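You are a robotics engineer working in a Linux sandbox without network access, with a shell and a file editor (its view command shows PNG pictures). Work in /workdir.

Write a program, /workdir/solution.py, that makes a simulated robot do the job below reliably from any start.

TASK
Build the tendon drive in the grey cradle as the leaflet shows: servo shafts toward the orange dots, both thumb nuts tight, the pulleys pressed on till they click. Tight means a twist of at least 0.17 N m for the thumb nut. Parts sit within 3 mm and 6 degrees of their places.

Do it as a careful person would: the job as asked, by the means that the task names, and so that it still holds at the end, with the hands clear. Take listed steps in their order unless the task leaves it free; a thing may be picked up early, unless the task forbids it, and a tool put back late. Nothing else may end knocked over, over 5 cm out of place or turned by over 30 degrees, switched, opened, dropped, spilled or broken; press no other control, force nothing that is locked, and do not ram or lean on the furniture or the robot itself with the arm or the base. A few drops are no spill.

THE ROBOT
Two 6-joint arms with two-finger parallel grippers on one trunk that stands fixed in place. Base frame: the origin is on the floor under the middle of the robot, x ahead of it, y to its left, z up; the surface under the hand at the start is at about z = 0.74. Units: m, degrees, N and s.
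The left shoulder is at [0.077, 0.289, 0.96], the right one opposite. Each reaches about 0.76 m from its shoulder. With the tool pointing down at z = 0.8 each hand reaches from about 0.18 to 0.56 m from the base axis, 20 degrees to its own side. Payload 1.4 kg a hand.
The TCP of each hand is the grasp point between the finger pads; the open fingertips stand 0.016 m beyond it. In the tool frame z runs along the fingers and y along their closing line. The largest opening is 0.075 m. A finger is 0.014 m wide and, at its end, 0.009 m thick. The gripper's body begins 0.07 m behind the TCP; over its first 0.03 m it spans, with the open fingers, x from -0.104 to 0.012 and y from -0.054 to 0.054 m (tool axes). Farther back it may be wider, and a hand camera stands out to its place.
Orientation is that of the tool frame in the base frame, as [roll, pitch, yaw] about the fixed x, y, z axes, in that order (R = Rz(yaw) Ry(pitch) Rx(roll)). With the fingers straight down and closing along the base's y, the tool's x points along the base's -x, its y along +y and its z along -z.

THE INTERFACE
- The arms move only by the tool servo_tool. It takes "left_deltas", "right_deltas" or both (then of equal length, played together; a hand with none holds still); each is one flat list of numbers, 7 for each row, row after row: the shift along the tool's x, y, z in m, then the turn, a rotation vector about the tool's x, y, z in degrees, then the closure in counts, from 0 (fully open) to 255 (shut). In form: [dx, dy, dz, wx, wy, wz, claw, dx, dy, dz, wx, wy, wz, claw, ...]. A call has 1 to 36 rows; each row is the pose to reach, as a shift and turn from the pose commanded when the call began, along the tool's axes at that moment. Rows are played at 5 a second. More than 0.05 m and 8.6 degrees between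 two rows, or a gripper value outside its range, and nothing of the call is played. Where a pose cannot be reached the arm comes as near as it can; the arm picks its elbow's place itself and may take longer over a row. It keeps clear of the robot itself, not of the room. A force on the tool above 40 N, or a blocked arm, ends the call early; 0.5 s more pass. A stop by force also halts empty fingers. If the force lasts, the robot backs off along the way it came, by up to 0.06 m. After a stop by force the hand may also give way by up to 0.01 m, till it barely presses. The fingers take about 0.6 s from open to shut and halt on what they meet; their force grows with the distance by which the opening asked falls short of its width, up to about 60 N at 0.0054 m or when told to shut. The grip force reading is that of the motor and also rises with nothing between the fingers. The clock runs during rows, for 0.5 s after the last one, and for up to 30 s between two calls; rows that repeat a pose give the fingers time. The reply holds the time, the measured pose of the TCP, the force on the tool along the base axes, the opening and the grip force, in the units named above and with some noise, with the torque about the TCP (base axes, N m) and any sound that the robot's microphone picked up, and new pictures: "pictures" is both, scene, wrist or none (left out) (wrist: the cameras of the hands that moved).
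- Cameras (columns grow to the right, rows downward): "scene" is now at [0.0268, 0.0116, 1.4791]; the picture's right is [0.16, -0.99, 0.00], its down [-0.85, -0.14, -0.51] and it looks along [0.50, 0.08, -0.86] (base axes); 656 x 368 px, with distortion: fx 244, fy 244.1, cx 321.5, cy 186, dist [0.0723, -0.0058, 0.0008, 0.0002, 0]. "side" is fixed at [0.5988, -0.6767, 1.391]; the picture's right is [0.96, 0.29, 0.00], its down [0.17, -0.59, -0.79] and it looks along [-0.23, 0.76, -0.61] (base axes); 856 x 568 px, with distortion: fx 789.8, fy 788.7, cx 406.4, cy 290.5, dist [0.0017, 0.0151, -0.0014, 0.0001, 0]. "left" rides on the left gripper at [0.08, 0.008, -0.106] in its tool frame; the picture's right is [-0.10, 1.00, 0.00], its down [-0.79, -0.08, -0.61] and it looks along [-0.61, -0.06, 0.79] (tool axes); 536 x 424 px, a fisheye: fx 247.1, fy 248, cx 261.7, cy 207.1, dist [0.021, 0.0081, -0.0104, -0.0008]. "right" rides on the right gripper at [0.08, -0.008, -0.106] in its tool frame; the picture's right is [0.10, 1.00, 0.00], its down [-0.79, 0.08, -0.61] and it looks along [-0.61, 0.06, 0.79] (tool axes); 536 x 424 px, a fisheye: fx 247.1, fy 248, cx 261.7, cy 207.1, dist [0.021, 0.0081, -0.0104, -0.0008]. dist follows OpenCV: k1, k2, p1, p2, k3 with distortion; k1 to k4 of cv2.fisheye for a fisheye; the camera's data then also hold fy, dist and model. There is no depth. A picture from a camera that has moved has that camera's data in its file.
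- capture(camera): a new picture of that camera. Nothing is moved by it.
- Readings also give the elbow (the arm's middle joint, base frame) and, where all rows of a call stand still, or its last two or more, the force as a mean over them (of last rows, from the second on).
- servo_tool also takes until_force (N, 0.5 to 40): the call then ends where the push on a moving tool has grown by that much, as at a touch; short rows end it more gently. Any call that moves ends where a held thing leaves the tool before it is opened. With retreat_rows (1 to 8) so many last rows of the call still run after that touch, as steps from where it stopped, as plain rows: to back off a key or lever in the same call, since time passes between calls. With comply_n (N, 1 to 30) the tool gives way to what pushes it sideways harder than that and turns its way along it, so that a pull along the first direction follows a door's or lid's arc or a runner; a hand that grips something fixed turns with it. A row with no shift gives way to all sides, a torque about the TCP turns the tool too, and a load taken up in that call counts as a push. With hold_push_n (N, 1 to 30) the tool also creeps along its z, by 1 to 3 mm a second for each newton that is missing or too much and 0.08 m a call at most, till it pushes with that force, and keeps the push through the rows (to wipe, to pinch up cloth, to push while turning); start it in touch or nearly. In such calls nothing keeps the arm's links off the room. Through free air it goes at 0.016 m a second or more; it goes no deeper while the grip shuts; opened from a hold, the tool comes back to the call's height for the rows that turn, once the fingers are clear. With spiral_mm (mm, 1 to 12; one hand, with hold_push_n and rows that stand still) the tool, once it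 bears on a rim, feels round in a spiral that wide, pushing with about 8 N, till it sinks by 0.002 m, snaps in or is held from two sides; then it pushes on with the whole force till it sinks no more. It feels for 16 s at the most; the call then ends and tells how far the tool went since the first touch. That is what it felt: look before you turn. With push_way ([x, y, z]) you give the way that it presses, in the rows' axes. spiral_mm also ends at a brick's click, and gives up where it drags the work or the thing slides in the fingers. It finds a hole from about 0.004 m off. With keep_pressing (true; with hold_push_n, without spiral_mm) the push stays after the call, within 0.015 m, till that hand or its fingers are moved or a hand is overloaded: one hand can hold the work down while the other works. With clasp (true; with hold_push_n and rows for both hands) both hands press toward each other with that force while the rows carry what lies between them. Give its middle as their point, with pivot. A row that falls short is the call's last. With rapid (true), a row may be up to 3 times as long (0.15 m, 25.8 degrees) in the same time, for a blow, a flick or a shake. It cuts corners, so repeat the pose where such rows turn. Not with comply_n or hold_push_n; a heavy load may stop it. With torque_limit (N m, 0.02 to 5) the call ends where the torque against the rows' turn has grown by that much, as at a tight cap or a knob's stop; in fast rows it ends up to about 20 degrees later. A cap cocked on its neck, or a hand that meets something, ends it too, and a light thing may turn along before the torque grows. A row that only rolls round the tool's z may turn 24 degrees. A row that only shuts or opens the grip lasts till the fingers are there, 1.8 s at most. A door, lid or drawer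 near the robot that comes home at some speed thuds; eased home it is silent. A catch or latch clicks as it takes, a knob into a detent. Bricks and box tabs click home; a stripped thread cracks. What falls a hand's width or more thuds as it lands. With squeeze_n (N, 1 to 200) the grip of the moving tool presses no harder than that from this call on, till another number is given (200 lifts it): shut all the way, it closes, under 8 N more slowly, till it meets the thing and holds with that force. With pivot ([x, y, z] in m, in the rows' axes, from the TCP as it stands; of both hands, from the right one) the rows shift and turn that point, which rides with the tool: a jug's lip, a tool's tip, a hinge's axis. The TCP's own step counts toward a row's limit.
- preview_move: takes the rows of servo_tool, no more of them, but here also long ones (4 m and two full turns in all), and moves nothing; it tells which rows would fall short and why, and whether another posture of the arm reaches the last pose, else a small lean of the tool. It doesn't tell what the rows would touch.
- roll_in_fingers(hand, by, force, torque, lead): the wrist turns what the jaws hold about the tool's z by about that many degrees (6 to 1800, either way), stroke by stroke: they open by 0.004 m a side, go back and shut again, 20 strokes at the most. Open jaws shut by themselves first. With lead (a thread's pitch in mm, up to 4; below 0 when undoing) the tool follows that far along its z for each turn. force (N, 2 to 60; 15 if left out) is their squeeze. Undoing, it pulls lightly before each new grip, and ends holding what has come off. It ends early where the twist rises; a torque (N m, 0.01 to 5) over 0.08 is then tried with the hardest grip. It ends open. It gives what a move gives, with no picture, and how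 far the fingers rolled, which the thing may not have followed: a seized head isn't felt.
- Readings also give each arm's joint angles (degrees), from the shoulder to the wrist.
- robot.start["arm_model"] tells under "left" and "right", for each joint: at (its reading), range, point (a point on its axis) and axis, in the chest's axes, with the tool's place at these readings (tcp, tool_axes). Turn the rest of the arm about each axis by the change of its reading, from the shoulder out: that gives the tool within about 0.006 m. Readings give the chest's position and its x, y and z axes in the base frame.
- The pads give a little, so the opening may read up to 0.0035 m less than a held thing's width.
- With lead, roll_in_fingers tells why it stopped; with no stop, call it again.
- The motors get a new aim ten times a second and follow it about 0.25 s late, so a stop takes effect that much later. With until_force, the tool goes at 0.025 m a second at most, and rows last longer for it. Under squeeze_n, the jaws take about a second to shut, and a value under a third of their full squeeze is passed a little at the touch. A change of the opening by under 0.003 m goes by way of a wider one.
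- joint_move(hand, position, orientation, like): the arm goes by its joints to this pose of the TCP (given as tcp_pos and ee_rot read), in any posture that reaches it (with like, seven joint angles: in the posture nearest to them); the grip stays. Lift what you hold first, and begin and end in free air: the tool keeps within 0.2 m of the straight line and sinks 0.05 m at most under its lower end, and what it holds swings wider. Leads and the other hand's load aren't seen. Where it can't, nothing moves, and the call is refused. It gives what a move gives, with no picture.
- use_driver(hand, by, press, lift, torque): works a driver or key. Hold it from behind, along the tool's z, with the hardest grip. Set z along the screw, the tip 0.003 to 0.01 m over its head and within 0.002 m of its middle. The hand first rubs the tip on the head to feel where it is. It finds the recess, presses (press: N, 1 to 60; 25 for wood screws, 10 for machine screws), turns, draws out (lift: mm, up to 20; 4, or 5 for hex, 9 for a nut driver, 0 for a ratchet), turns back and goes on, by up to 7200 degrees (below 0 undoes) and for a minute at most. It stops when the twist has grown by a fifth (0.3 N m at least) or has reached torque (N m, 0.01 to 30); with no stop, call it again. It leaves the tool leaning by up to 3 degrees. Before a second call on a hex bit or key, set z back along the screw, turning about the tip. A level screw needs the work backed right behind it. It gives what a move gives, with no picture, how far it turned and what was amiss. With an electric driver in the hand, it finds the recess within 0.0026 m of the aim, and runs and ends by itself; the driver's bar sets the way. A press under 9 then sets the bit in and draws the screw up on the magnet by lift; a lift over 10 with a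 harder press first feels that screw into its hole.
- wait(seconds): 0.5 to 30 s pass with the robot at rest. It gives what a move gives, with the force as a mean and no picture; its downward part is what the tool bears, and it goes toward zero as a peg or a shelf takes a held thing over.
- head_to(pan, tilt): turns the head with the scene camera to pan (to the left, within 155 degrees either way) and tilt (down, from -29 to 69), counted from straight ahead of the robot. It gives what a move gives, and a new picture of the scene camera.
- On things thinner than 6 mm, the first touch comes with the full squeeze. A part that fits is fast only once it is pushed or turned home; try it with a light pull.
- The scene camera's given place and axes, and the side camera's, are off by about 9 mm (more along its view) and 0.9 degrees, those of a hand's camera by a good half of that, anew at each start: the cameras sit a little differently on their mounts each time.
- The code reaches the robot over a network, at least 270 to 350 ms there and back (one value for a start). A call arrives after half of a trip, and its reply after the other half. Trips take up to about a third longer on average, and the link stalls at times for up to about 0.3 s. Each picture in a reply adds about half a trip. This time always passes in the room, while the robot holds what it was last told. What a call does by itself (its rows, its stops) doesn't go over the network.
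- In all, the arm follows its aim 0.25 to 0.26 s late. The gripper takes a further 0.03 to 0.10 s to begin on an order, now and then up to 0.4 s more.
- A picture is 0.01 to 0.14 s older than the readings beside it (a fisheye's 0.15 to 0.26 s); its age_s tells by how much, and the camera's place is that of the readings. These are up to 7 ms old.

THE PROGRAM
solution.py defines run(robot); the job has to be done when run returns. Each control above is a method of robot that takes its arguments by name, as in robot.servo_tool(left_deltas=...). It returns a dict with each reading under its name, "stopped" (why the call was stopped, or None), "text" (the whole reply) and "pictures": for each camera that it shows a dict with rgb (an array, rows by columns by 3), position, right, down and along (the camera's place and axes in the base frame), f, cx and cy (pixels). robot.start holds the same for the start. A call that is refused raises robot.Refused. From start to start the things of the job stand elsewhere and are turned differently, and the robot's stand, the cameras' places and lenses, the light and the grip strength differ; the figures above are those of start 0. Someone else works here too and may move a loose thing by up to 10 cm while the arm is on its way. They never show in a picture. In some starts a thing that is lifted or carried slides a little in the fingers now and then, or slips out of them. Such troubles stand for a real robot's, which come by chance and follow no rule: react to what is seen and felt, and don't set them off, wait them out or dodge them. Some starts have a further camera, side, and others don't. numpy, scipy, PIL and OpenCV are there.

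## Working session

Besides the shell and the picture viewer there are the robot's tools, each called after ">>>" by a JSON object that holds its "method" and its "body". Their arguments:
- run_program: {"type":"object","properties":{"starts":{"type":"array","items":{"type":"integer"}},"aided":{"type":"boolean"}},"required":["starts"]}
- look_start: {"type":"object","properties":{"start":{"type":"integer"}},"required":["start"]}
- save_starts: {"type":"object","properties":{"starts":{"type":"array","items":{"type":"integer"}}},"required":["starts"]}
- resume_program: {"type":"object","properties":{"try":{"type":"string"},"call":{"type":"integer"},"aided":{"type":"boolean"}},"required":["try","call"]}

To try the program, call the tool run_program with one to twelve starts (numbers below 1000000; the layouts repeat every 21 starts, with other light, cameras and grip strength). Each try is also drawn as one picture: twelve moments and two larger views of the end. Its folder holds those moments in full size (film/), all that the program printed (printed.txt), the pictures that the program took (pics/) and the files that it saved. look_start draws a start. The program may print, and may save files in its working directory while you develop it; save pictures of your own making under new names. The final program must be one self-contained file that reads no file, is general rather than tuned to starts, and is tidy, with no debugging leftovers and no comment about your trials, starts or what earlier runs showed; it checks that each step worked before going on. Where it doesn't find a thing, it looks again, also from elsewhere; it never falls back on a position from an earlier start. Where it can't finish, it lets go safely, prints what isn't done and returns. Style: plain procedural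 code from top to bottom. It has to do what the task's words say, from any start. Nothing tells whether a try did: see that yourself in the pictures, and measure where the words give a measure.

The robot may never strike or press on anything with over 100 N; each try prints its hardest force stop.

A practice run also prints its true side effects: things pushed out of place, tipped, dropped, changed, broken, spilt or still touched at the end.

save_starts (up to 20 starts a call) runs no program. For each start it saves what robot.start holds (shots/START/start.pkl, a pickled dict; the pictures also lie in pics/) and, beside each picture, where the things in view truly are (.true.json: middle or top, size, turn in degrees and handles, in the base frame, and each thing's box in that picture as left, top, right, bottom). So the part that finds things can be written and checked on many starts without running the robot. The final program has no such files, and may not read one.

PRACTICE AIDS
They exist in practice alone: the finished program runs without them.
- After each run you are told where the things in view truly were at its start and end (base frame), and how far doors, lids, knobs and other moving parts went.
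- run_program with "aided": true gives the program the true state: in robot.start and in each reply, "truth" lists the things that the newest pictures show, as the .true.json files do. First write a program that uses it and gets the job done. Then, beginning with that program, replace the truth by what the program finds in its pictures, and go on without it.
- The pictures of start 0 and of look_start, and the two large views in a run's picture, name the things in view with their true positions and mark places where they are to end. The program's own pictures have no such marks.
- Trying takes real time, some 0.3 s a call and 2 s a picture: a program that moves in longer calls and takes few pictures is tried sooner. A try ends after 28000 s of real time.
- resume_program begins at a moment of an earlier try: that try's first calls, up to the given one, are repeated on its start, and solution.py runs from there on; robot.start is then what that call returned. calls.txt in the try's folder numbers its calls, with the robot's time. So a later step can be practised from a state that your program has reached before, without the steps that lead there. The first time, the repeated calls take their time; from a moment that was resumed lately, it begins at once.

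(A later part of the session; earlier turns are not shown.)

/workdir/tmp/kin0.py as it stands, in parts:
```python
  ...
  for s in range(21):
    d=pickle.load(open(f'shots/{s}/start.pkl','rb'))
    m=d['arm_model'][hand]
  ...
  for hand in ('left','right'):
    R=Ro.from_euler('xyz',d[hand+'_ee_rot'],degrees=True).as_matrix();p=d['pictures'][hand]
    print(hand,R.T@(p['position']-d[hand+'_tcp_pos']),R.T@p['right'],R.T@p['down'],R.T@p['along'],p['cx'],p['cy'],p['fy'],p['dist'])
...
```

View /workdir/runs/003_start8/pics/000_left.png

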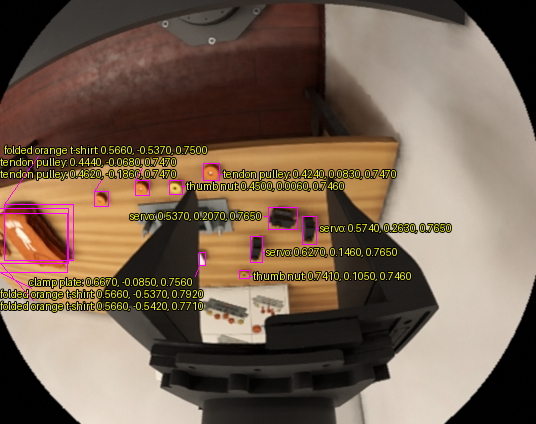

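```bash
mkdir -p /workdir/dev && cd /workdir/dev; cat > base.py <<'E'
import numpy as np
import cv2
from scipy.spatial.transform import Rotation

UP = np.array([0.0, 0.0, 1.0])
SIDE = {"left": 1.0, "right": -1.0}
LOW = np.array([-148.0, -88.0, 2.0, -88.0, 2.0, -118.0])
HIGH = np.array([173.0, 118.0, 175.0, 88.0, 178.0, 118.0])


def rot(vector):
    return cv2.Rodrigues(np.asarray(vector, float))[0]


def rotvec(matrix):
    return Rotation.from_matrix(matrix[:3, :3]).as_rotvec()


def frame(position=(0, 0, 0), turn=np.eye(3)):
    pose = np.eye(4)
    pose[:3, :3] = turn
    pose[:3, 3] = position
    return pose


def inv(pose):
    return frame(-pose[:3, :3].T @ pose[:3, 3], pose[:3, :3].T)


def carry(pose, points):
    return np.asarray(points) @ pose[:3, :3].T + pose[:3, 3]


def yawed(degrees):
    return rot(UP * np.radians(degrees))


def tool_turn(heading, tilt, roll=0.0):
    """Fingers down, the camera behind them as seen along heading, leaning ahead by tilt."""
    return yawed(heading) @ rot([np.radians(roll), 0, 0]) @ rot([0, -np.radians(tilt), 0]) @ np.diag([-1.0, 1.0, -1.0])


def joints_for(hand, pose):
    s = SIDE[hand]
    x, z = pose[:3, 0], pose[:3, 2]
    wrist = pose[:3, 3] - 0.044 * x - 0.1663 * z - [0.06, 0.3 * s, 0.96]
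    swing = np.arctan2(wrist[1], wrist[0])
    out = np.array([np.cos(swing), np.sin(swing), 0.0])
    across = np.array([-out[1], out[0], 0.0])
    u = np.cross(z, across)
    u /= np.linalg.norm(u) + 1e-12
    bend = wrist - 0.074 * np.cross(across, u)
    r, h = bend @ out - 0.02, bend[2]
    span = np.hypot(r, h)
    upper, fore = 0.264, 0.25224
    elbow = np.arccos(np.clip((span ** 2 - upper ** 2 - fore ** 2) / (2 * upper * fore), -1, 1))
    shoulder = np.arctan2(r, h) - np.arctan2(fore * np.sin(elbow), upper + fore * np.cos(elbow))
    q2, q3 = np.degrees(shoulder), np.degrees(elbow) + 13.76
    q4 = np.degrees(np.arctan2(-u[2], u @ out)) - q2 - q3 + 180
    q5 = 90 + s * np.degrees(np.arcsin(np.clip(z @ across, -1, 1)))
    q6 = -s * np.degrees(np.arctan2(np.cross(-u, x) @ z, -u @ x))
    return np.array([-s * np.degrees(swing), q2, q3, q4, q5, q6]), upper + fore - span


def read_pose(reply, hand):
    return frame(reply[hand + "_tcp_pos"], Rotation.from_euler("xyz", reply[hand + "_ee_rot"], degrees=True).as_matrix())


def camera_pose(picture):
    axes = np.column_stack([picture["right"], picture["down"], picture["along"]])
    return frame(picture["position"], Rotation.from_matrix(axes).as_matrix())


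def project(lens, points):
    """Pixels of points given in the camera's axes."""
    x, y, z = points[..., 0], points[..., 1], points[..., 2]
    k = lens["dist"]
    if lens["model"] == "fisheye":
        r = np.hypot(x, y) + 1e-12
        a = np.arctan2(r, z)
        b = np.minimum(a * a, 1.7)
        scale = a * (1 + b * (k[0] + b * (k[1] + b * (k[2] + b * k[3])))) / r
        u, v = x * scale, y * scale
    else:
        z = np.maximum(z, 1e-6)
        x, y = x / z, y / z
        b = x * x + y * y
        c = np.minimum(b, 4.0)
        scale = 1 + c * (k[0] + c * (k[1] + c * k[4]))
        u = x * scale + 2 * k[2] * x * y + k[3] * (b + 2 * x * x)
        v = y * scale + k[2] * (b + 2 * y * y) + 2 * k[3] * x * y
    return np.stack([lens["f"] * u + lens["cx"], lens["fy"] * v + lens["cy"]], -1)
E
cat > ../tmp/t1.py <<'E'
import sys;sys.path.insert(0,'dev')
from base import *
import pickle,json,glob
from PIL import Image
np.set_printoptions(precision=3,suppress=True,linewidth=150)
tiles=[]
for s in range(21):
    d=pickle.load(open(f'shots/{s}/start.pkl','rb'))
    if s<2:
        for h in SIDE: print(joints_for(h,read_pose(d,h)),d[h+'_joint angles'])
    p=d['pictures']['side']
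    X,Y=np.meshgrid(np.arange(0.95,0.2,-0.002),np.arange(0.65,-0.4,-0.002),indexing='ij')
    P=np.stack([X,Y,0*X+0.745],-1)
    uv=project(p,carry(inv(camera_pose(p)),P)).astype(np.float32)
    im=cv2.remap(p['rgb'],uv[...,0],uv[...,1],cv2.INTER_LINEAR)
    for h in SIDE:
        for r in (0.5,0.6,0.7): cv2.circle(im,(int((0.65-0.3*SIDE[h])/0.002),int((0.95-0.06)/0.002)),int(r/0.002),(0,0,255) if h=='left' else (0,160,0),1)
    cv2.putText(im,str(s),(5,20),0,0.7,(255,0,0),2)
    tiles.append(im)
    seen={}
    for f in glob.glob(f'shots/{s}/pics/*.true.json'):
        for t in json.load(open(f))['things']: seen[(t['name'],tuple(t['centre']))]=t
    print(s,[(k[0][:8],round(min(np.hypot(k[1][0]-.06,k[1][1]-.3*q) for q in (1,-1)),3)) for k in sorted(seen) if 'shirt' not in k[0] and min(np.hypot(k[1][0]-.06,k[1][1]-.3*q) for q in (1,-1))>0.6])
tiles+= [0*tiles[0]]*3
Image.fromarray(np.vstack([np.hstack(tiles[i*4:i*4+4]) for i in range(6)])).save('tmp/ortho.png')
E
cd ..; python3 tmp/t1.py
```

```text
(array([33.508, 20.12 , 80.844, 78.816, 89.666, 33.409]), np.float64(0.08591440658214022)) [33.5, 20.2, 0.0, 80.8, 78.8, 89.7, 33.4]
(array([29.202, 12.341, 90.942, 76.523, 89.65 , 28.902]), np.float64(0.11267194943464104)) [29.2, 12.3, 0.0, 91.0, 76.5, 89.6, 28.9]
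0 [('clamp pl', np.float64(0.603)), ('plate re', np.float64(0.603)), ('tendon p', np.float64(0.641))]
(array([30.969, 15.779, 86.599, 77.484, 89.383, 31.07 ]), np.float64(0.10076713832621248)) [31.0, 15.8, 0.0, 86.5, 77.5, 89.4, 31.0]
(array([26.816,  8.393, 95.662, 75.72 , 89.777, 26.816]), np.float64(0.12626238809298734)) [26.8, 8.4, 0.0, 95.7, 75.7, 89.8, 26.8]
1 [('clamp pl', np.float64(0.619)), ('plate re', np.float64(0.619)), ('tendon p', np.float64(0.613))]
2 [('clamp pl', np.float64(0.601)), ('plate re', np.float64(0.601)), ('thumb nu', np.float64(0.627))]
3 [('tendon p', np.float64(0.656)), ('thumb nu', np.float64(0.646)), ('thumb nu', np.float64(0.701))]
4 [('clamp pl', np.float64(0.649)), ('plate re', np.float64(0.649)), ('tendon p', np.float64(0.698)), ('thumb nu', np.float64(0.651))]
5 []
6 []
7 [('thumb nu', np.float64(0.668))]
8 [('clamp pl', np.float64(0.644)), ('thumb nu', np.float64(0.708))]
9 [('servo', np.float64(0.626)), ('tendon p', np.float64(0.697))]
10 []
11 [('servo', np.float64(0.606)), ('servo', np.float64(0.707))]
12 [('clamp pl', np.float64(0.668)), ('plate re', np.float64(0.668))]
13 []
14 [('clamp pl', np.float64(0.628)), ('plate re', np.float64(0.628))]
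15 []
16 [('servo', np.float64(0.615)), ('thumb nu', np.float64(0.701))]
17 [('clamp pl', np.float64(0.615)), ('plate re', np.float64(0.615))]
18 [('tendon p', np.float64(0.651))]
19 []
20 []
```

View /workdir/tmp/ortho.png

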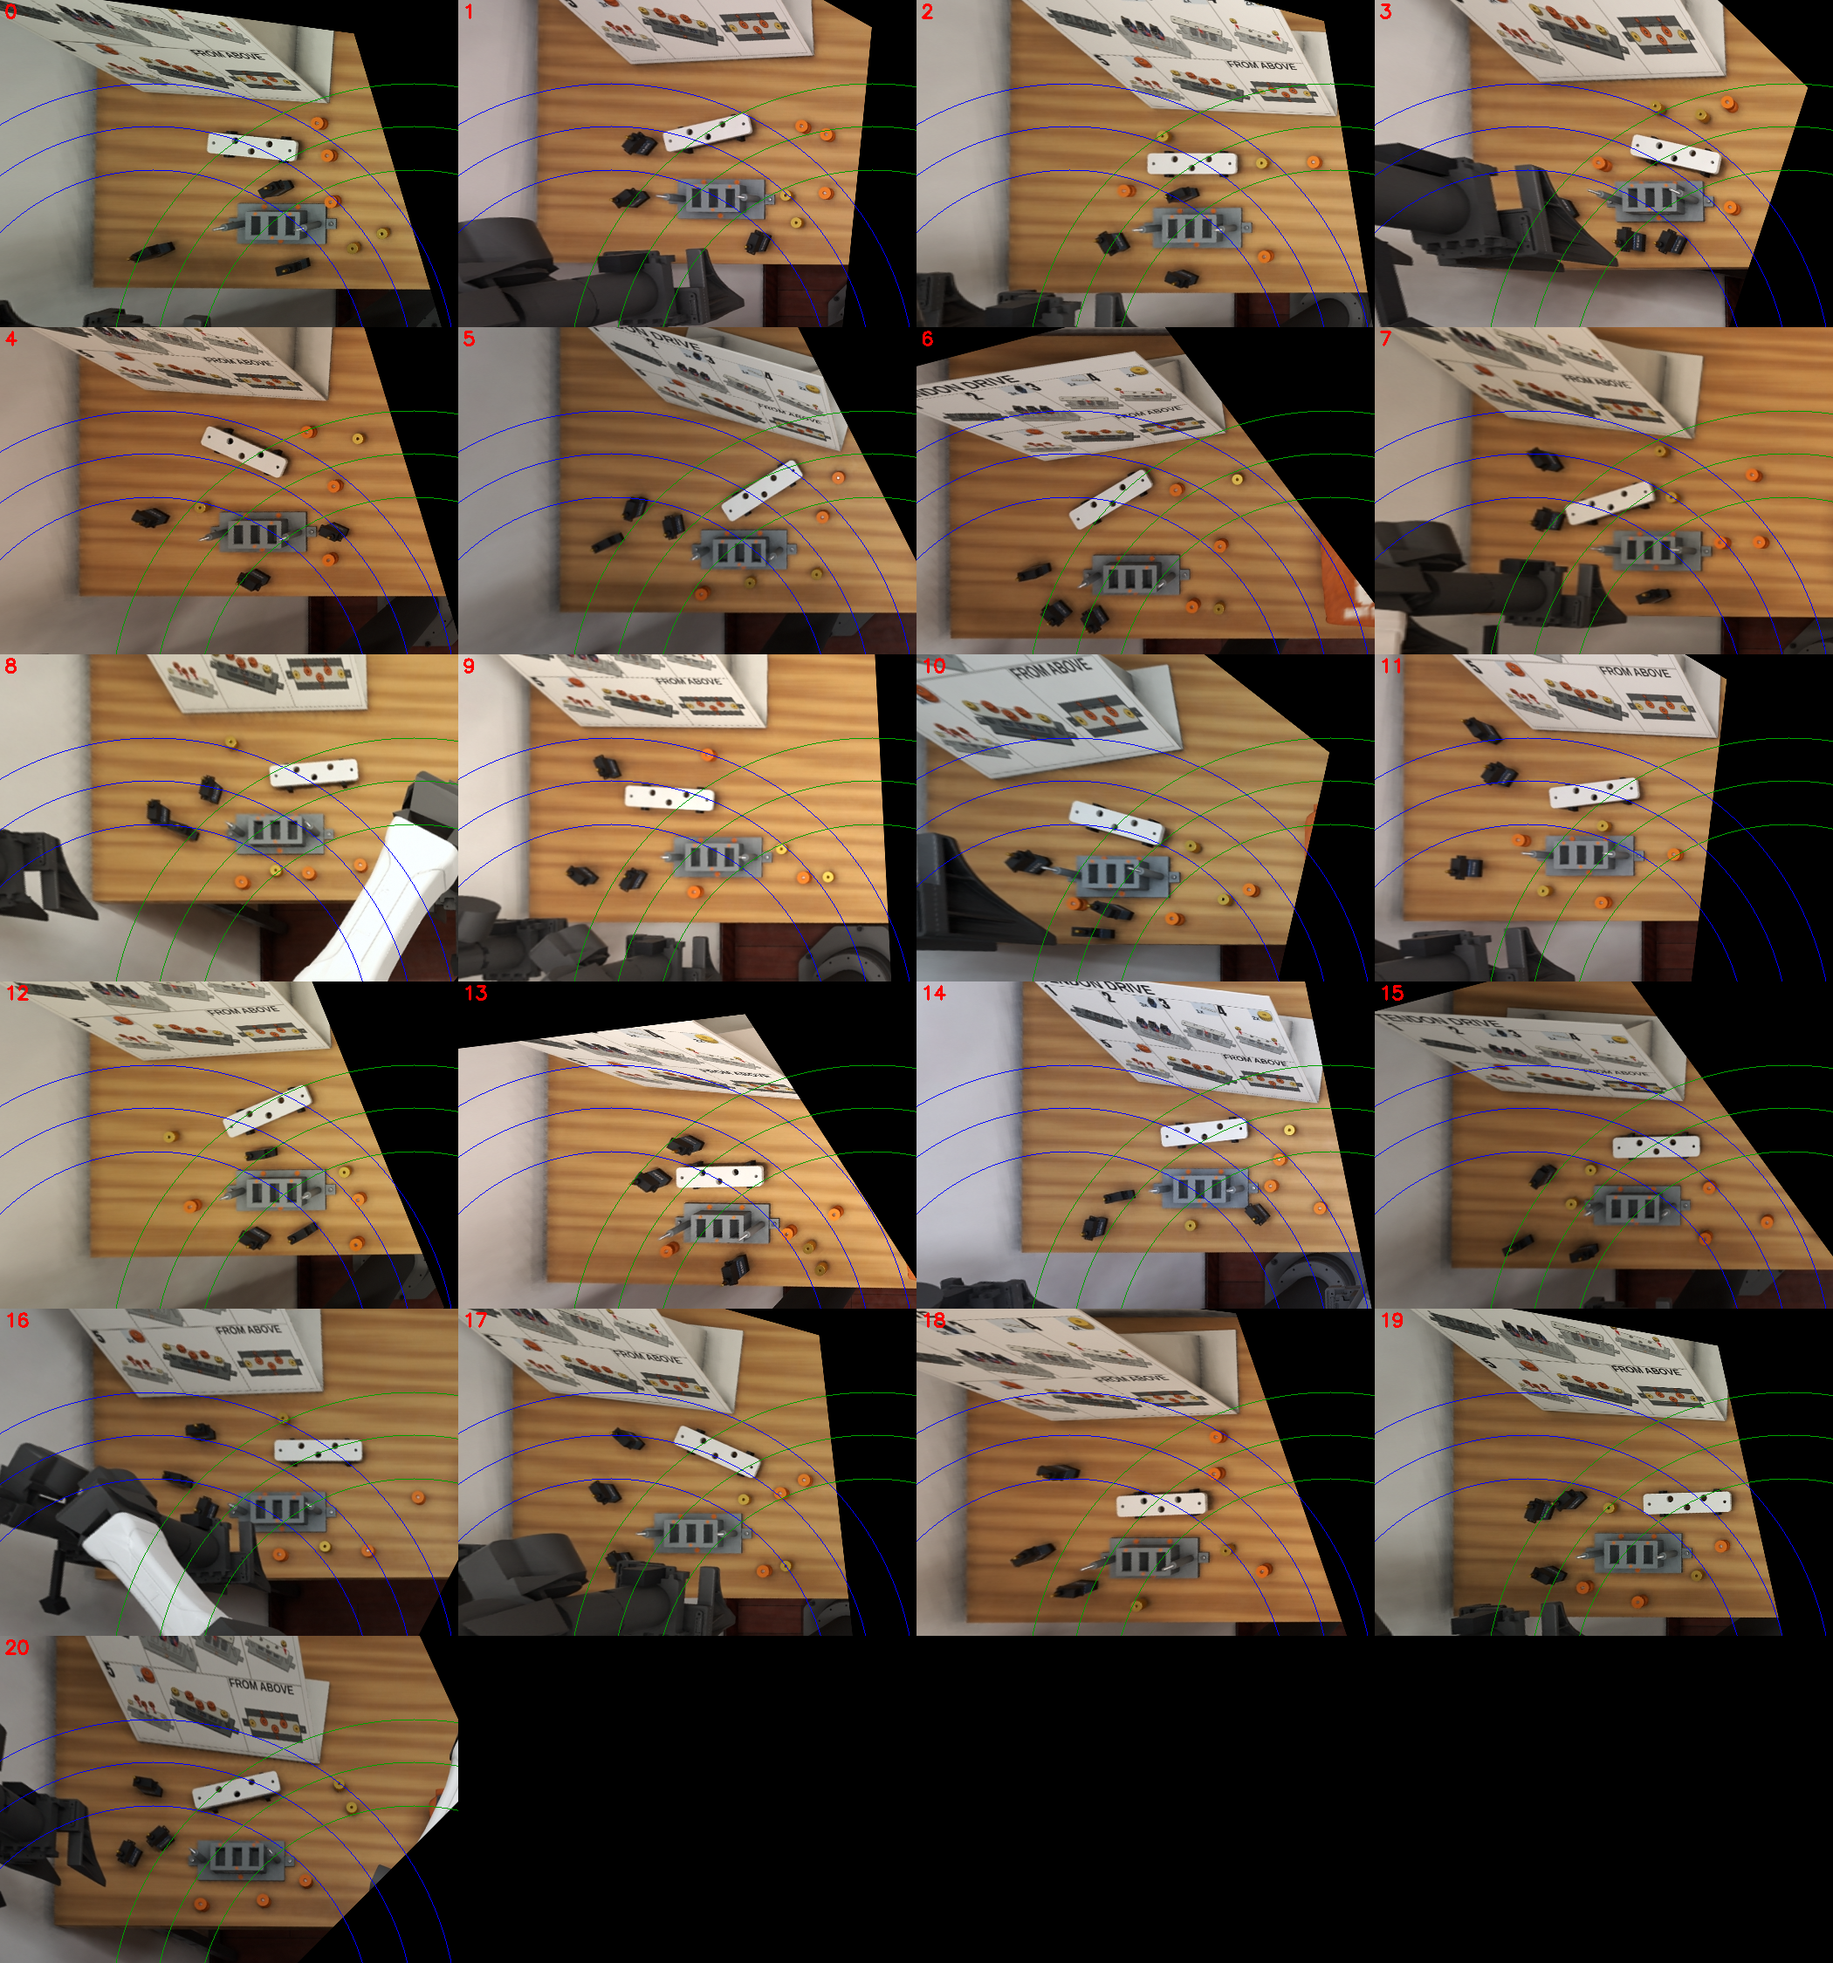

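```bash
cd /workdir/dev; cat > exp_lib.py <<'E'

import pickle, time
LOG = []
S = {}


def call(robot, name, tag="", **kw):
    t = time.time()
    r = getattr(robot, name)(**kw)
    LOG.append(dict(name=name, tag=tag, kw=kw, cmd={h: S["cmd"][h].copy() for h in SIDE}, reply=r, real=time.time() - t))
    if "left_tcp_pos" in r:
        S["last"] = r
    return r


def begin(robot):
    S["last"] = robot.start
    S["cmd"] = {h: read_pose(robot.start, h) for h in SIDE}
    S["claw"] = {h: 0 for h in SIDE}
    LOG.append(dict(name="start", tag="start", kw={}, cmd={h: S["cmd"][h].copy() for h in SIDE}, reply=robot.start, real=0))


def finish():
    pickle.dump(LOG, open("log.pkl", "wb"))


def go(robot, hand, goal, claw=None, step=0.03, hold=1, tag="", **kw):
    a = S["cmd"][hand]
    d = inv(a) @ goal
    w = np.degrees(rotvec(d))
    n = int(max(1, np.ceil(np.linalg.norm(d[:3, 3]) / step), np.ceil(np.linalg.norm(w) / 7)))
    if claw is not None:
        S["claw"][hand] = claw
    rows = []
    for k in list(range(1, n + 1)) + [n] * hold:
        rows += list(d[:3, 3] * k / n) + list(w * k / n) + [S["claw"][hand]]
    S["cmd"][hand] = goal.copy()
    r = call(robot, "servo_tool", tag, **{hand + "_deltas": [float(v) for v in rows]}, **kw)
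    e = inv(goal) @ read_pose(r, hand)
    print(tag, hand, "t", r["time_s"], "real %.1f" % LOG[-1]["real"], "err", np.round((read_pose(r, hand) - goal)[:3, 3] * 1000, 1), np.round(np.degrees(rotvec(e)), 1), "F", r[hand + "_wrist_force"], "T", r[hand + "_torque"], "gap", r[hand + "_finger_gap"], r[hand + "_grip_force"], r["stopped"])
    return r


def P(x, y, z, heading=0, tilt=0, roll=0):
    return frame([x, y, z], tool_turn(heading, tilt, roll))
E
cat > e1.py <<'E'

def run(robot):
    begin(robot)
    try:
        go(robot, "right", P(0.22, -0.36, 1.02), tag="park")
        go(robot, "left", P(0.20, 0.30, 1.02), tag="park")
        r = call(robot, "head_to", "head", pan=0, tilt=56)
        print(r["text"])
        r = go(robot, "left", P(0.36, 0.10, 0.95, 0, 20), tag="survey", pictures="both")
        print(r["text"])
        for i, p in enumerate([P(0.43, 0.03, 0.88), P(0.47, 0.03, 0.83), P(0.51, 0.03, 0.83), P(0.49, 0.03, 0.83, 0, -20), P(0.43, 0.03, 0.83, 0, 20), P(0.45, 0.08, 0.83, 30, 0),
                  P(0.43, -0.02, 0.83, -90, 0), P(0.43, 0.06, 0.83, -90, 0), P(0.44, -0.02, 0.83, -45, 0), P(0.43, 0.05, 0.83, 80, 0)]):
            go(robot, "left", p, tag="cradle%d" % i, hold=2, pictures="wrist")
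        call(robot, "capture", "side", camera="side")
        go(robot, "left", P(0.45, 0.1, 0.86), tag="up")
        for claw in (0, 80, 160, 255):
            go(robot, "left", P(0.45, 0.1, 0.86), claw=claw, tag="claw%d" % claw, hold=5, pictures="wrist")
        call(robot, "capture", "side", camera="side")
        for axis in range(3):
            for d in (1, 2, 3, 4, 5, 6, 8, 6, 5, 4, 3, 2, 1, 0):
                p = np.array([0.45, 0.1, 0.86]); p[axis] += d / 1000
                go(robot, "left", P(*p), tag="step%d_%d" % (axis, d))
        go(robot, "left", P(0.375, 0.268, 0.86), claw=0, tag="over")
        for i, p in enumerate([P(0.375, 0.268, 0.82), P(0.375, 0.268, 0.82, -63), P(0.375, 0.268, 0.82, 27), P(0.375, 0.268, 0.80, -63)]):
            go(robot, "left", p, tag="servo%d" % i, hold=2, pictures="wrist")
        go(robot, "left", P(0.22, 0.30, 1.0), tag="park")
        go(robot, "right", P(0.383, -0.167, 0.85), tag="over", hold=2, pictures="wrist")
        go(robot, "right", P(0.383, -0.167, 0.785), tag="nut", hold=2, pictures="wrist")
        go(robot, "right", P(0.487, -0.118, 0.82), tag="over", hold=2, pictures="wrist")
        go(robot, "right", P(0.487, -0.118, 0.785, 0, 10), tag="pulley", hold=2, pictures="wrist")
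        go(robot, "right", P(0.487, -0.118, 0.86), tag="over")
        go(robot, "right", P(0.58, 0.0, 0.84, 30, 30), tag="plate", hold=2, pictures="wrist")
        call(robot, "capture", "side", camera="side")
    finally:
        finish()
E
cat base.py exp_lib.py e1.py > ../solution.py
```

```text
(no output)
```

>>> {"method": "run_program", "body": {"starts": [0], "aided": true}}

```text
start 0: the program ran to its end; ended at 133 s after 76 calls; force stops 0; side effects: none; picture: runs/004_start0/film.png
truly, at the start (base frame, m): servo middle [0.375, 0.268, 0.765], turned 27.0 degrees; servo middle [0.517, -0.002, 0.765], turned -150.0 degrees; servo middle [0.344, -0.042, 0.765], turned -167.0 degrees; clamp plate middle [0.61, 0.054, 0.756], turned -95.0 degrees; thumb nut middle [0.417, -0.233, 0.746], turned -107.0 degrees; thumb nut middle [0.383, -0.167, 0.746], turned -78.0 degrees; tendon pulley middle [0.487, -0.118, 0.747], turned 179.0 degrees; tendon pulley middle [0.591, -0.109, 0.747], turned -72.0 degrees; tendon pulley middle [0.664, -0.085, 0.747], turned -58.0 degrees; plate rest middle [0.61, 0.054, 0.747], turned -95.0 degrees
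truly, at the end (base frame, m): servo middle [0.375, 0.268, 0.765], turned 27.0 degrees; servo middle [0.517, -0.002, 0.765], turned -150.0 degrees; servo middle [0.344, -0.042, 0.765], turned -167.0 degrees; clamp plate middle [0.61, 0.054, 0.756], turned -95.0 degrees; thumb nut middle [0.417, -0.233, 0.746], turned -107.0 degrees; thumb nut middle [0.383, -0.167, 0.746], turned -78.0 degrees; tendon pulley middle [0.487, -0.118, 0.747], turned 179.0 degrees; tendon pulley middle [0.591, -0.109, 0.747], turned -72.0 degrees; tendon pulley middle [0.664, -0.085, 0.747], turned -58.0 degrees; plate rest middle [0.61, 0.054, 0.747], turned -95.0 degrees; leaflet middle [0.818, 0.103, 0.873], turned -93.0 degrees
_6 left t 93.6 real 1.0 err [-35.    3.3 -14.5] [  0.1 -19.4  -0.2] F [1.4, -0.5, -0.6] T [0.01, -0.01, -0.02] gap 0.0001 45.5 None
step2_5 left t 94.8 real 1.2 err [-34.9   3.5 -13.6] [  0.1 -19.4  -0.2] F [-0.5, 0.4, -0.1] T [0.03, 0.01, 0.0] gap 0.0001 45.9 None
step2_4 left t 96.1 real 0.9 err [-34.6   3.4 -12.6] [  0.2 -19.4  -0.2] F [-0.4, -0.1, 0.0] T [0.01, -0.01, 0.0] gap 0.0001 46.2 None
step2_3 left t 97.3 real 0.9 err [-34.1   3.  -11.6] [  0.2 -19.5  -0.2] F [-0.8, -0.3, 1.1] T [0.06, 0.03, 0.0] gap 0.0001 45.9 None
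step2_2 left t 98.5 real 1.3 err [-34.    3.1 -10.4] [  0.2 -19.5  -0.2] F [-1.4, 0.8, 0.3] T [0.03, 0.02, 0.01] gap 0.0001 46.2 None
step2_1 left t 99.8 real 1.1 err [-33.2   2.9  -9.6] [  0.2 -19.7  -0.2] F [-0.7, 0.0, 0.4] T [0.06, 0.03, 0.01] gap 0.0001 46.1 None
step2_0 left t 101.0 real 1.1 err [-32.5   2.7  -9.5] [  0.3 -19.8  -0.2] F [-0.9, 0.8, -0.3] T [0.05, 0.03, 0.03] gap 0.0001 46.5 None
over left t 103.4 real 1.8 err [-29.4   2.6 -39.7] [ -0.1 -19.2  -0.3] F [2.4, -0.7, 0.2] T [0.0, 0.05, 0.02] gap 0.0751 0.0 None
servo0 left t 105.0 real 2.8 err [-15.2   2.  -34.5] [ -0.1 -19.8  -0.3] F [-0.1, 0.0, 1.4] T [0.04, 0.02, 0.04] gap 0.0751 0.1 None
servo1 left t 108.2 real 4.0 err [-15.6   1.1 -37.3] [-17.2  -9.1  -0.4] F [-0.3, 0.4, 1.2] T [-0.05, 0.09, -0.01] gap 0.0751 0.1 None
servo2 left t 112.2 real 4.8 err [-15.8   1.5 -36.5] [  8.9 -17.2   0.3] F [0.0, -0.2, 1.3] T [0.02, 0.08, 0.0] gap 0.0751 0.0 None
servo3 left t 116.3 real 4.1 err [ -5.4  -1.6 -31.7] [-17.1 -10.3  -0.9] F [1.2, 0.0, 4.7] T [-0.12, 0.23, 0.07] gap 0.0751 0.1 None
park left t 118.4 real 1.9 err [  20.2  -10.4 -152. ] [ -4.2 -19.8  24.8] F [3.3, -1.0, 0.9] T [0.03, -0.08, -0.01] gap 0.0751 0.2 None
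over right t 121.9 real 4.1 err [-3.4 -0.8  1.1] [-0.2  0.3 -0.1] F [-2.4, -1.6, -0.4] T [0.06, 0.05, -0.01] gap 0.0747 0.0 None
nut right t 123.9 real 2.7 err [0.9 1.2 2. ] [-0.4 -0.1 -0.1] F [-0.2, -0.7, 0.2] T [0.01, 0.03, 0.0] gap 0.0747 0.0 None
over right t 126.2 real 3.3 err [-0.2  1.5  1.9] [-0.5 -0.3 -0.1] F [-3.5, -1.4, 0.2] T [0.05, -0.02, 0.01] gap 0.0747 0.0 None
pulley right t 128.1 real 2.7 err [-1.7 -0.5 -3.1] [0.2 0.4 0.1] F [10.5, 4.2, -2.1] T [0.02, 0.08, 0.07] gap 0.0747 0.0 None
over right t 129.9 real 1.8 err [-0.3  0.7  1. ] [ 0.3 -0.5  0.1] F [-4.5, -1.5, -0.3] T [-0.04, -0.05, -0.01] gap 0.0747 0.0 None
plate right t 132.5 real 3.8 err [-0.5 -1.6  0.5] [0.2 0.1 0.3] F [-2.2, -1.8, 0.0] T [0.03, 0.02, -0.01] gap 0.0747 0.1 None
```

```bash
cd /workdir; ls runs/004_start0 runs/004_start0/pics | head -70; head -c 9000 runs/004_start0/printed.txt; head -5 runs/004_start0/calls.txt | cut -c1-300
```

```text
runs/004_start0:
calls.txt
film
film.png
log.pkl
pics
printed.txt
solution.py

runs/004_start0/pics:
000_left.json
000_left.png
000_right.json
000_right.png
000_scene.json
000_scene.png
000_side.json
000_side.png
004_scene.json
004_scene.png
005_left.json
005_left.png
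005_scene.json
005_scene.png
006_left.json
006_left.png
007_left.json
007_left.png
008_left.json
008_left.png
010_left.json
010_left.png
011_left.json
011_left.png
012_left.json
012_left.png
014_left.json
014_left.png
015_left.json
015_left.png
017_left.json
017_left.png
018_left.json
018_left.png
020_side.json
020_side.png
022_left.json
022_left.png
024_left.json
024_left.png
025_left.json
025_left.png
026_left.json
026_left.png
028_side.json
028_side.png
081_left.json
081_left.png
082_left.json
082_left.png
083_left.json
083_left.png
085_left.json
085_left.png
087_right.json
087_right.png
089_right.json
089_right.png
090_right.json
090_right.png
park right t 2.5 real 2.7 err [-0.1 -0.1 -1.4] [ 0.3  0.1 -0.2] F [4.1, -2.2, 3.0] T [0.04, 0.06, 0.05] gap 0.0747 0.1 None
park left t 5.1 real 2.8 err [ 1.6  0.2 -0.1] [-0.2 -0.2 -0.1] F [0.5, -1.3, 0.1] T [0.07, -0.08, 0.04] gap 0.075 0.1 None
time_s: 6.5
left_tcp_pos: [0.2017, 0.3001, 1.0199]
left_ee_rot: [179.8, 0.3, -179.9]
left_wrist_force: [0.3, -0.9, 0.2]
left_torque: [0.04, -0.02, 0.02]
left_finger_gap: 0.075
left_grip_force: 0.2
left_joint angles: [0.1, -18.2, 0.0, 110.6, 87.3, 90.2, 0.3]
left_elbow: [-0.0042, 0.3023, 1.2105]
right_tcp_pos: [0.2196, -0.3602, 1.0187]
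right_ee_rot: [-179.8, -0.1, -179.9]
right_wrist_force: [0.5, -0.5, -1.3]
right_torque: [-0.06, -0.04, 0.04]
right_finger_gap: 0.0747
right_grip_force: 0.2
right_joint angles: [-16.2, -12.3, 0.0, 106.7, 85.6, 90.3, -16.3]
right_elbow: [0.0258, -0.2882, 1.2178]
chest position: [0.0001, -0.0, 0.96]
chest axes: [[1.0, 0.0, 0.0], [0.0, 1.0, 0.0], [0.0, 0.0, 1.0]]
head pan, tilt: [0.2, 56.0]
survey left t 9.5 real 4.8 err [-2.1  2.  -0.3] [0.  0.3 0.1] F [-2.1, 0.5, -0.1] T [0.01, 0.05, -0.02] gap 0.075 0.1 None
time_s: 9.5
left_tcp_pos: [0.3579, 0.102, 0.9497]
left_ee_rot: [-180.0, 19.7, 179.9]
left_wrist_force: [-2.1, 0.5, -0.1]
left_torque: [0.01, 0.05, -0.02]
left_finger_gap: 0.075
left_grip_force: 0.1
left_joint angles: [35.0, 11.7, 0.0, 98.1, 53.8, 101.1, 33.3]
left_elbow: [0.1194, 0.2569, 1.2195]
right_tcp_pos: [0.2196, -0.3603, 1.0188]
right_ee_rot: [-179.8, -0.1, -179.9]
right_wrist_force: [-0.3, 0.9, -0.8]
right_torque: [-0.05, -0.01, 0.0]
right_finger_gap: 0.0747
right_grip_force: 0.1
right_joint angles: [-16.2, -12.3, 0.0, 106.7, 85.6, 90.3, -16.3]
right_elbow: [0.0258, -0.2882, 1.2178]
left joints allow a turn about the tool's z of: [160.0, -80.0]
chest position: [0.0001, -0.0, 0.96]
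chest axes: [[1.0, 0.0, 0.0], [0.0, 1.0, 0.0], [0.0, 0.0, 1.0]]
head pan, tilt: [0.1, 56.0]
cradle0 left t 12.0 real 3.9 err [-0.2 -0.6  0.9] [-0.2 -0.4  0.1] F [-12.0, 7.8, -2.8] T [0.0, -0.04, 0.05] gap 0.075 0.0 None
cradle1 left t 13.6 real 3.0 err [-1.1 -1.5  9.5] [ 0.4 -1.4  0. ] F [-3.2, 1.1, 2.1] T [0.01, -0.11, 0.05] gap 0.075 0.1 None
cradle2 left t 14.8 real 2.4 err [-41.3  -0.7   4.8] [ 0.2 -1.1  0. ] F [-1.9, 1.0, 0.0] T [-0.03, -0.11, -0.01] gap 0.075 0.0 None
cradle3 left t 15.9 real 2.4 err [-23.3   0.5   5.4] [  0.4 -20.4  -0. ] F [-0.3, -0.3, 0.2] T [0.0, -0.07, 0.01] gap 0.075 0.1 None
cradle4 left t 18.5 real 3.5 err [-20.9   2.2 -19.3] [ -0.  -19.1  -0. ] F [2.0, -1.3, -0.8] T [0.03, 0.02, -0.02] gap 0.075 0.0 None
cradle5 left t 21.1 real 3.7 err [-22.7   1.7  -9.8] [ 10.1 -17.2   0.1] F [-1.7, 0.3, -0.3] T [0.01, -0.03, 0.0] gap 0.075 0.1 None
cradle6 left t 26.1 real 6.1 err [-20.1   2.3 -14.2] [-20.   -0.7  -0.4] F [-1.3, 2.4, 0.6] T [-0.03, 0.0, 0.0] gap 0.075 0.1 None
cradle7 left t 28.0 real 3.2 err [-22.1   2.  -19.2] [-19.8   0.   -0.2] F [1.0, -1.8, 0.0] T [0.01, -0.01, 0.04] gap 0.075 0.0 None
cradle8 left t 30.8 real 3.9 err [-20.9   2.  -11.2] [-13.7 -14.4  -0.1] F [-3.6, 6.5, 2.5] T [-0.07, -0.02, -0.12] gap 0.075 0.1 None
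cradle9 left t 35.7 real 6.4 err [-22.8   1.7 -20.3] [19.  -3.4  0.4] F [-1.0, -0.4, -0.8] T [-0.01, 0.02, 0.01] gap 0.075 0.0 None
up left t 39.8 real 3.4 err [-31.9   1.5 -10.9] [  0.5 -19.9  -0.4] F [-1.0, 1.1, 0.7] T [0.0, -0.02, 0.01] gap 0.075 0.1 None
claw0 left t 41.8 real 2.9 err [-31.9   1.4 -10.9] [  0.5 -19.9  -0.4] F [-2.5, 0.0, 0.7] T [-0.01, -0.01, 0.01] gap 0.075 0.1 None
claw80 left t 44.1 real 3.0 err [-32.    1.8 -11.4] [  0.3 -19.9  -0.4] F [-1.2, 1.0, 0.4] T [-0.03, -0.03, -0.01] gap 0.0511 0.1 None
claw160 left t 46.5 real 3.2 err [-32.2   1.8 -11.9] [  0.4 -19.9  -0.1] F [-0.1, 0.3, 1.4] T [0.03, -0.01, 0.02] gap 0.028 0.0 None
claw255 left t 48.9 real 3.3 err [-32.4   2.3 -12.1] [  0.3 -19.7  -0.1] F [0.4, 0.2, -0.6] T [0.02, 0.0, 0.0] gap 0.0001 46.1 None
step0_1 left t 50.7 real 1.2 err [-33.1   2.3 -11.9] [  0.3 -19.7  -0.1] F [-1.6, 0.7, 0.2] T [-0.03, 0.0, 0.0] gap 0.0001 46.0 None
step0_2 left t 51.9 real 1.1 err [-33.2   2.3 -11.5] [  0.2 -19.8  -0.2] F [-2.7, 1.3, -0.6] T [0.01, -0.02, -0.02] gap 0.0001 46.0 None
step0_3 left t 53.1 real 1.2 err [-32.3   1.5 -10.2] [  0.3 -19.9  -0.2] F [-1.2, 1.5, 0.6] T [-0.02, -0.04, 0.01] gap 0.0001 46.3 None
step0_4 left t 54.4 real 1.3 err [-32.5   1.4 -10. ] [  0.4 -20.   -0.3] F [2.2, -2.4, -0.6] T [0.03, 0.0, 0.05] gap 0.0001 46.0 None
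step0_5 left t 55.6 real 1.7 err [-32.6   1.3 -10.3] [  0.3 -19.9  -0.3] F [-1.9, 0.0, -0.2] T [-0.03, 0.0, -0.01] gap 0.0001 46.1 None
step0_6 left t 56.8 real 1.2 err [-32.7   1.4  -8.8] [  0.3 -20.   -0.3] F [-2.0, 1.1, 0.4] T [-0.04, -0.02, -0.01] gap 0.0001 46.0 None
step0_8 left t 58.0 real 1.2 err [-32.8   1.1  -8.5] [  0.3 -20.   -0.3] F [-1.7, 1.5, 0.8] T [-0.03, -0.05, 0.05] gap 0.0001 45.8 None
step0_6 left t 59.2 real 1.2 err [-31.2   1.2  -8.7] [  0.3 -20.   -0.3] F [1.0, 0.1, 0.4] T [0.0, -0.03, 0.03] gap 0.0001 45.3 None
step0_5 left t 60.4 real 1.2 err [-31.2   1.4  -9.6] [  0.2 -19.8  -0.2] F [0.0, -0.7, 1.1] T [0.02, 0.02, -0.01] gap 0.0001 45.7 None
step0_4 left t 61.6 real 1.6 err [-32.1   2.2 -11.2] [  0.2 -19.6  -0.2] F [1.7, -0.5, -0.1] T [0.01, 0.03, -0.02] gap 0.0001 45.7 None
step0_3 left t 62.9 real 1.3 err [-32.7   2.9 -12.8] [  0.1 -19.4  -0.2] F [1.0, -1.9, -0.1] T [0.03, 0.02, 0.0] gap 0.0001 46.1 None
step0_2 left t 64.1 real 1.1 err [-32.6   2.8 -13.8] [ -0.  -19.3  -0.1] F [1.8, -0.6, -0.2] T [-0.01, 0.02, -0.03] gap 0.0001 46.1 None
step0_1 left t 65.3 real 1.2 err [-32.4   4.2 -14.6] [ -0.  -19.2  -0.2] F [0.7, -0.5, 2.4] T [0.06, 0.09, 0.02] gap 0.0001 46.3 None
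step0_0 left t 66.5 real 1.4 err [-32.3   3.5 -14.9] [ -0.  -19.2  -0.1] F [2.3, -0.5, -0.4] T [0.03, 0.02, -0.03] gap 0.0001 46.4 None
step1_1 left t 67.8 real 1.6 err [-32.9   3.3 -15.1] [ -0.  -19.2  -0.1] F [2.1, -0.6, -0.7] T [0.01, 0.0, -0.01] gap 0.0001 46.1 None
step1_2 left t 69.0 real 1.3 err [-33.1   2.5 -14.1] [ -0.  -19.3  -0.2] F [0.6, -0.6, 0.4] T [0.01, -0.03, 0.03] gap 0.0001 46.3 None
step1_3 left t 70.2 real 1.1 err [-32.8   1.9 -14.1] [ -0.  -19.3  -0.2] F [0.9, -1.2, -0.2] T [0.05, 0.01, 0.04] gap 0.0001 46.5 None
step1_4 left t 71.4 real 1.2 err [-33.2   1.7 -14.2] [ -0.1 -19.3  -0.3] F [1.9, -1.2, -0.8] T [0.0, 0.04, -0.01] gap 0.0001 45.6 None
step1_5 left t 72.6 real 1.1 err [-33.1   1.8 -14.3] [ -0.1 -19.3  -0.3] F [1.0, -1.8, 0.0] T [0.01, 0.01, 0.02] gap 0.0001 45.6 None
step1_6 left t 73.9 real 1.4 err [-32.8   1.6 -14.9] [ -0.1 -19.2  -0.2] F [2.0, -1.4, -0.7] T [0.04, 0.04, 0.02] gap 0.0001 46.6 None
step1_8 left t 75.1 real 1.2 err [-32.9   2.  -15.2] [ -0.2 -19.2  -0.2] F [2.1, -1.6, -0.2] T [0.04, 0.03, 0.07] gap 0.0001 45.9 None
step1_6 left t 76.3 real 1.2 err [-33.5   3.3 -15.2] [ -0.2 -19.2  -0.1] F [0.0, -0.8, -0.2] T [0.03, -0.01, 0.03] gap 0.0001 46.3 None
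step1_5 left t 77.5 real 1.1 err [-33.7   3.9 -15.2] [ -0.2 -19.2  -0.1] F [1.3, -0.1, -0.3] T [0.04, 0.01, 0.01] gap 0.0001 46.4 None
step1_4 left t 78.8 real 1.0 err [-33.6   4.3 -15.2] [ -0.2 -19.2  -0. ] F [-1.2, 0.7, 0.1] T [0.01, 0.0, -0.03] gap 0.0001 46.4 None
step1_3 left t 80.0 real 1.4 err [-34.2   4.2 -14.9] [ -0.1 -19.3  -0.1] F [-1.9, 2.2, -1.0] T [0.03, -0.03, -0.02] gap 0.0001 45.8 None
step1_2 left t 81.2 real 1.1 err [-32.9   3.8 -13.6] [ -0.  -19.5  -0.1] F [-0.2, 0.1, -0.6] T [0.01, 0.0, -0.03] gap 0.0001 45.9 None
step1_1 left t 82.4 real 1.2 err [-33.3   3.9 -13.7] [  0.1 -19.5  -0.1] F [-1.0, 1.2, -0.9] T [0.01, -0.01, -0.01] gap 0.0001 45.6 None
step1_0 left t 83.7 real 1.1 err [-32.3   3.5 -12.3] [  0.2 -19.7  -0.2] F [-1.8, 2.3, -0.1] T [-0.03, -0.05, -0.04] gap 0.0001 46.1 None
step2_1 left t 84.9 real 1.1 err [-32.6   3.7 -13.2] [  0.2 -19.6  -0.1] F [-0.8, 0.2, -1.0] T [-0.04, -0.02, -0.04] gap 0.0001 45.8 None
step2_2 left t 86.1 real 1.4 err [-33.3   3.1 -14.2] [  0.2 -19.5  -0.1] F [-1.2, 0.1, -0.6] T [0.0, -0.01, -0.04] gap 0.0001 46.4 None
step2_3 left t 87.3 real 0.9 err [-33.3   3.1 -15.1] [  0.2 -19.5  -0.1] F [-0.3, 1.4, -0.9] T [-0.01, -0.01, -0.06] gap 0.0001 46.4 None
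step2_4 left t 88.6 real 1.1 err [-33.6   3.2 -15.9] [  0.1 -19.5  -0.1] F [0.0, -0.2, -0.5] T [-0.01, -0.03, -0.01] gap 0.0001 46.1 None
step2_5 left t 89.9 real 1.1 err [-34.2   3.4 -16.1] [  0.1 -19.4  -0.1] F [0.6, 0.3, -1.4] T [-0.01, -0.01, -0.02] gap 0.0001 46.0 None
step2_6 left t 91.1 real 0.9 err [-35.2   3.  -17.2] [  0.1 -19.3  -0.1] F [0.5, 0.0, -1.1] T [0.0, -0.05, -0.04] gap 0.0001 45.9 None
step2_8 left t 92.3 real 1.3 err [-35.8   3.7 -17. ] [  0.1 -19.3  -0.1] F [0.2, 0.9, -0.8] T [-0.04, -0.02, -0.02] gap 0.0001 46.0 None
step2_6 left t 93.6 real 1.0 err [-35.    3.3 -14.5] [  0.1 -19.4  -0.2] F [1.4, -0.5, -0.6] T [0.01, -0.01, -0.02] gap 0.0001 45.5 None
step2_5 left t 94.8 real 1.2 err [-34.9   3.5 -13.6] [  0.1 -19.4  -0.2] F [-0.5, 0.4, -0.1] T [0.03, 0.01, 0.0] gap 0.0001 45.9 None
step2_4 left t 96.1 real 0.9 err [-34.6   3.4 -12.6] [  0.2 -19.4  -0.2] F [-0.4, -0.1, 0.0] T [0.01, -0.01, 0.0] ga1 2.5 s servo_tool
2 5.1 s servo_tool
3 6.5 s head_to
4 9.5 s servo_tool
5 12.0 s servo_tool
```

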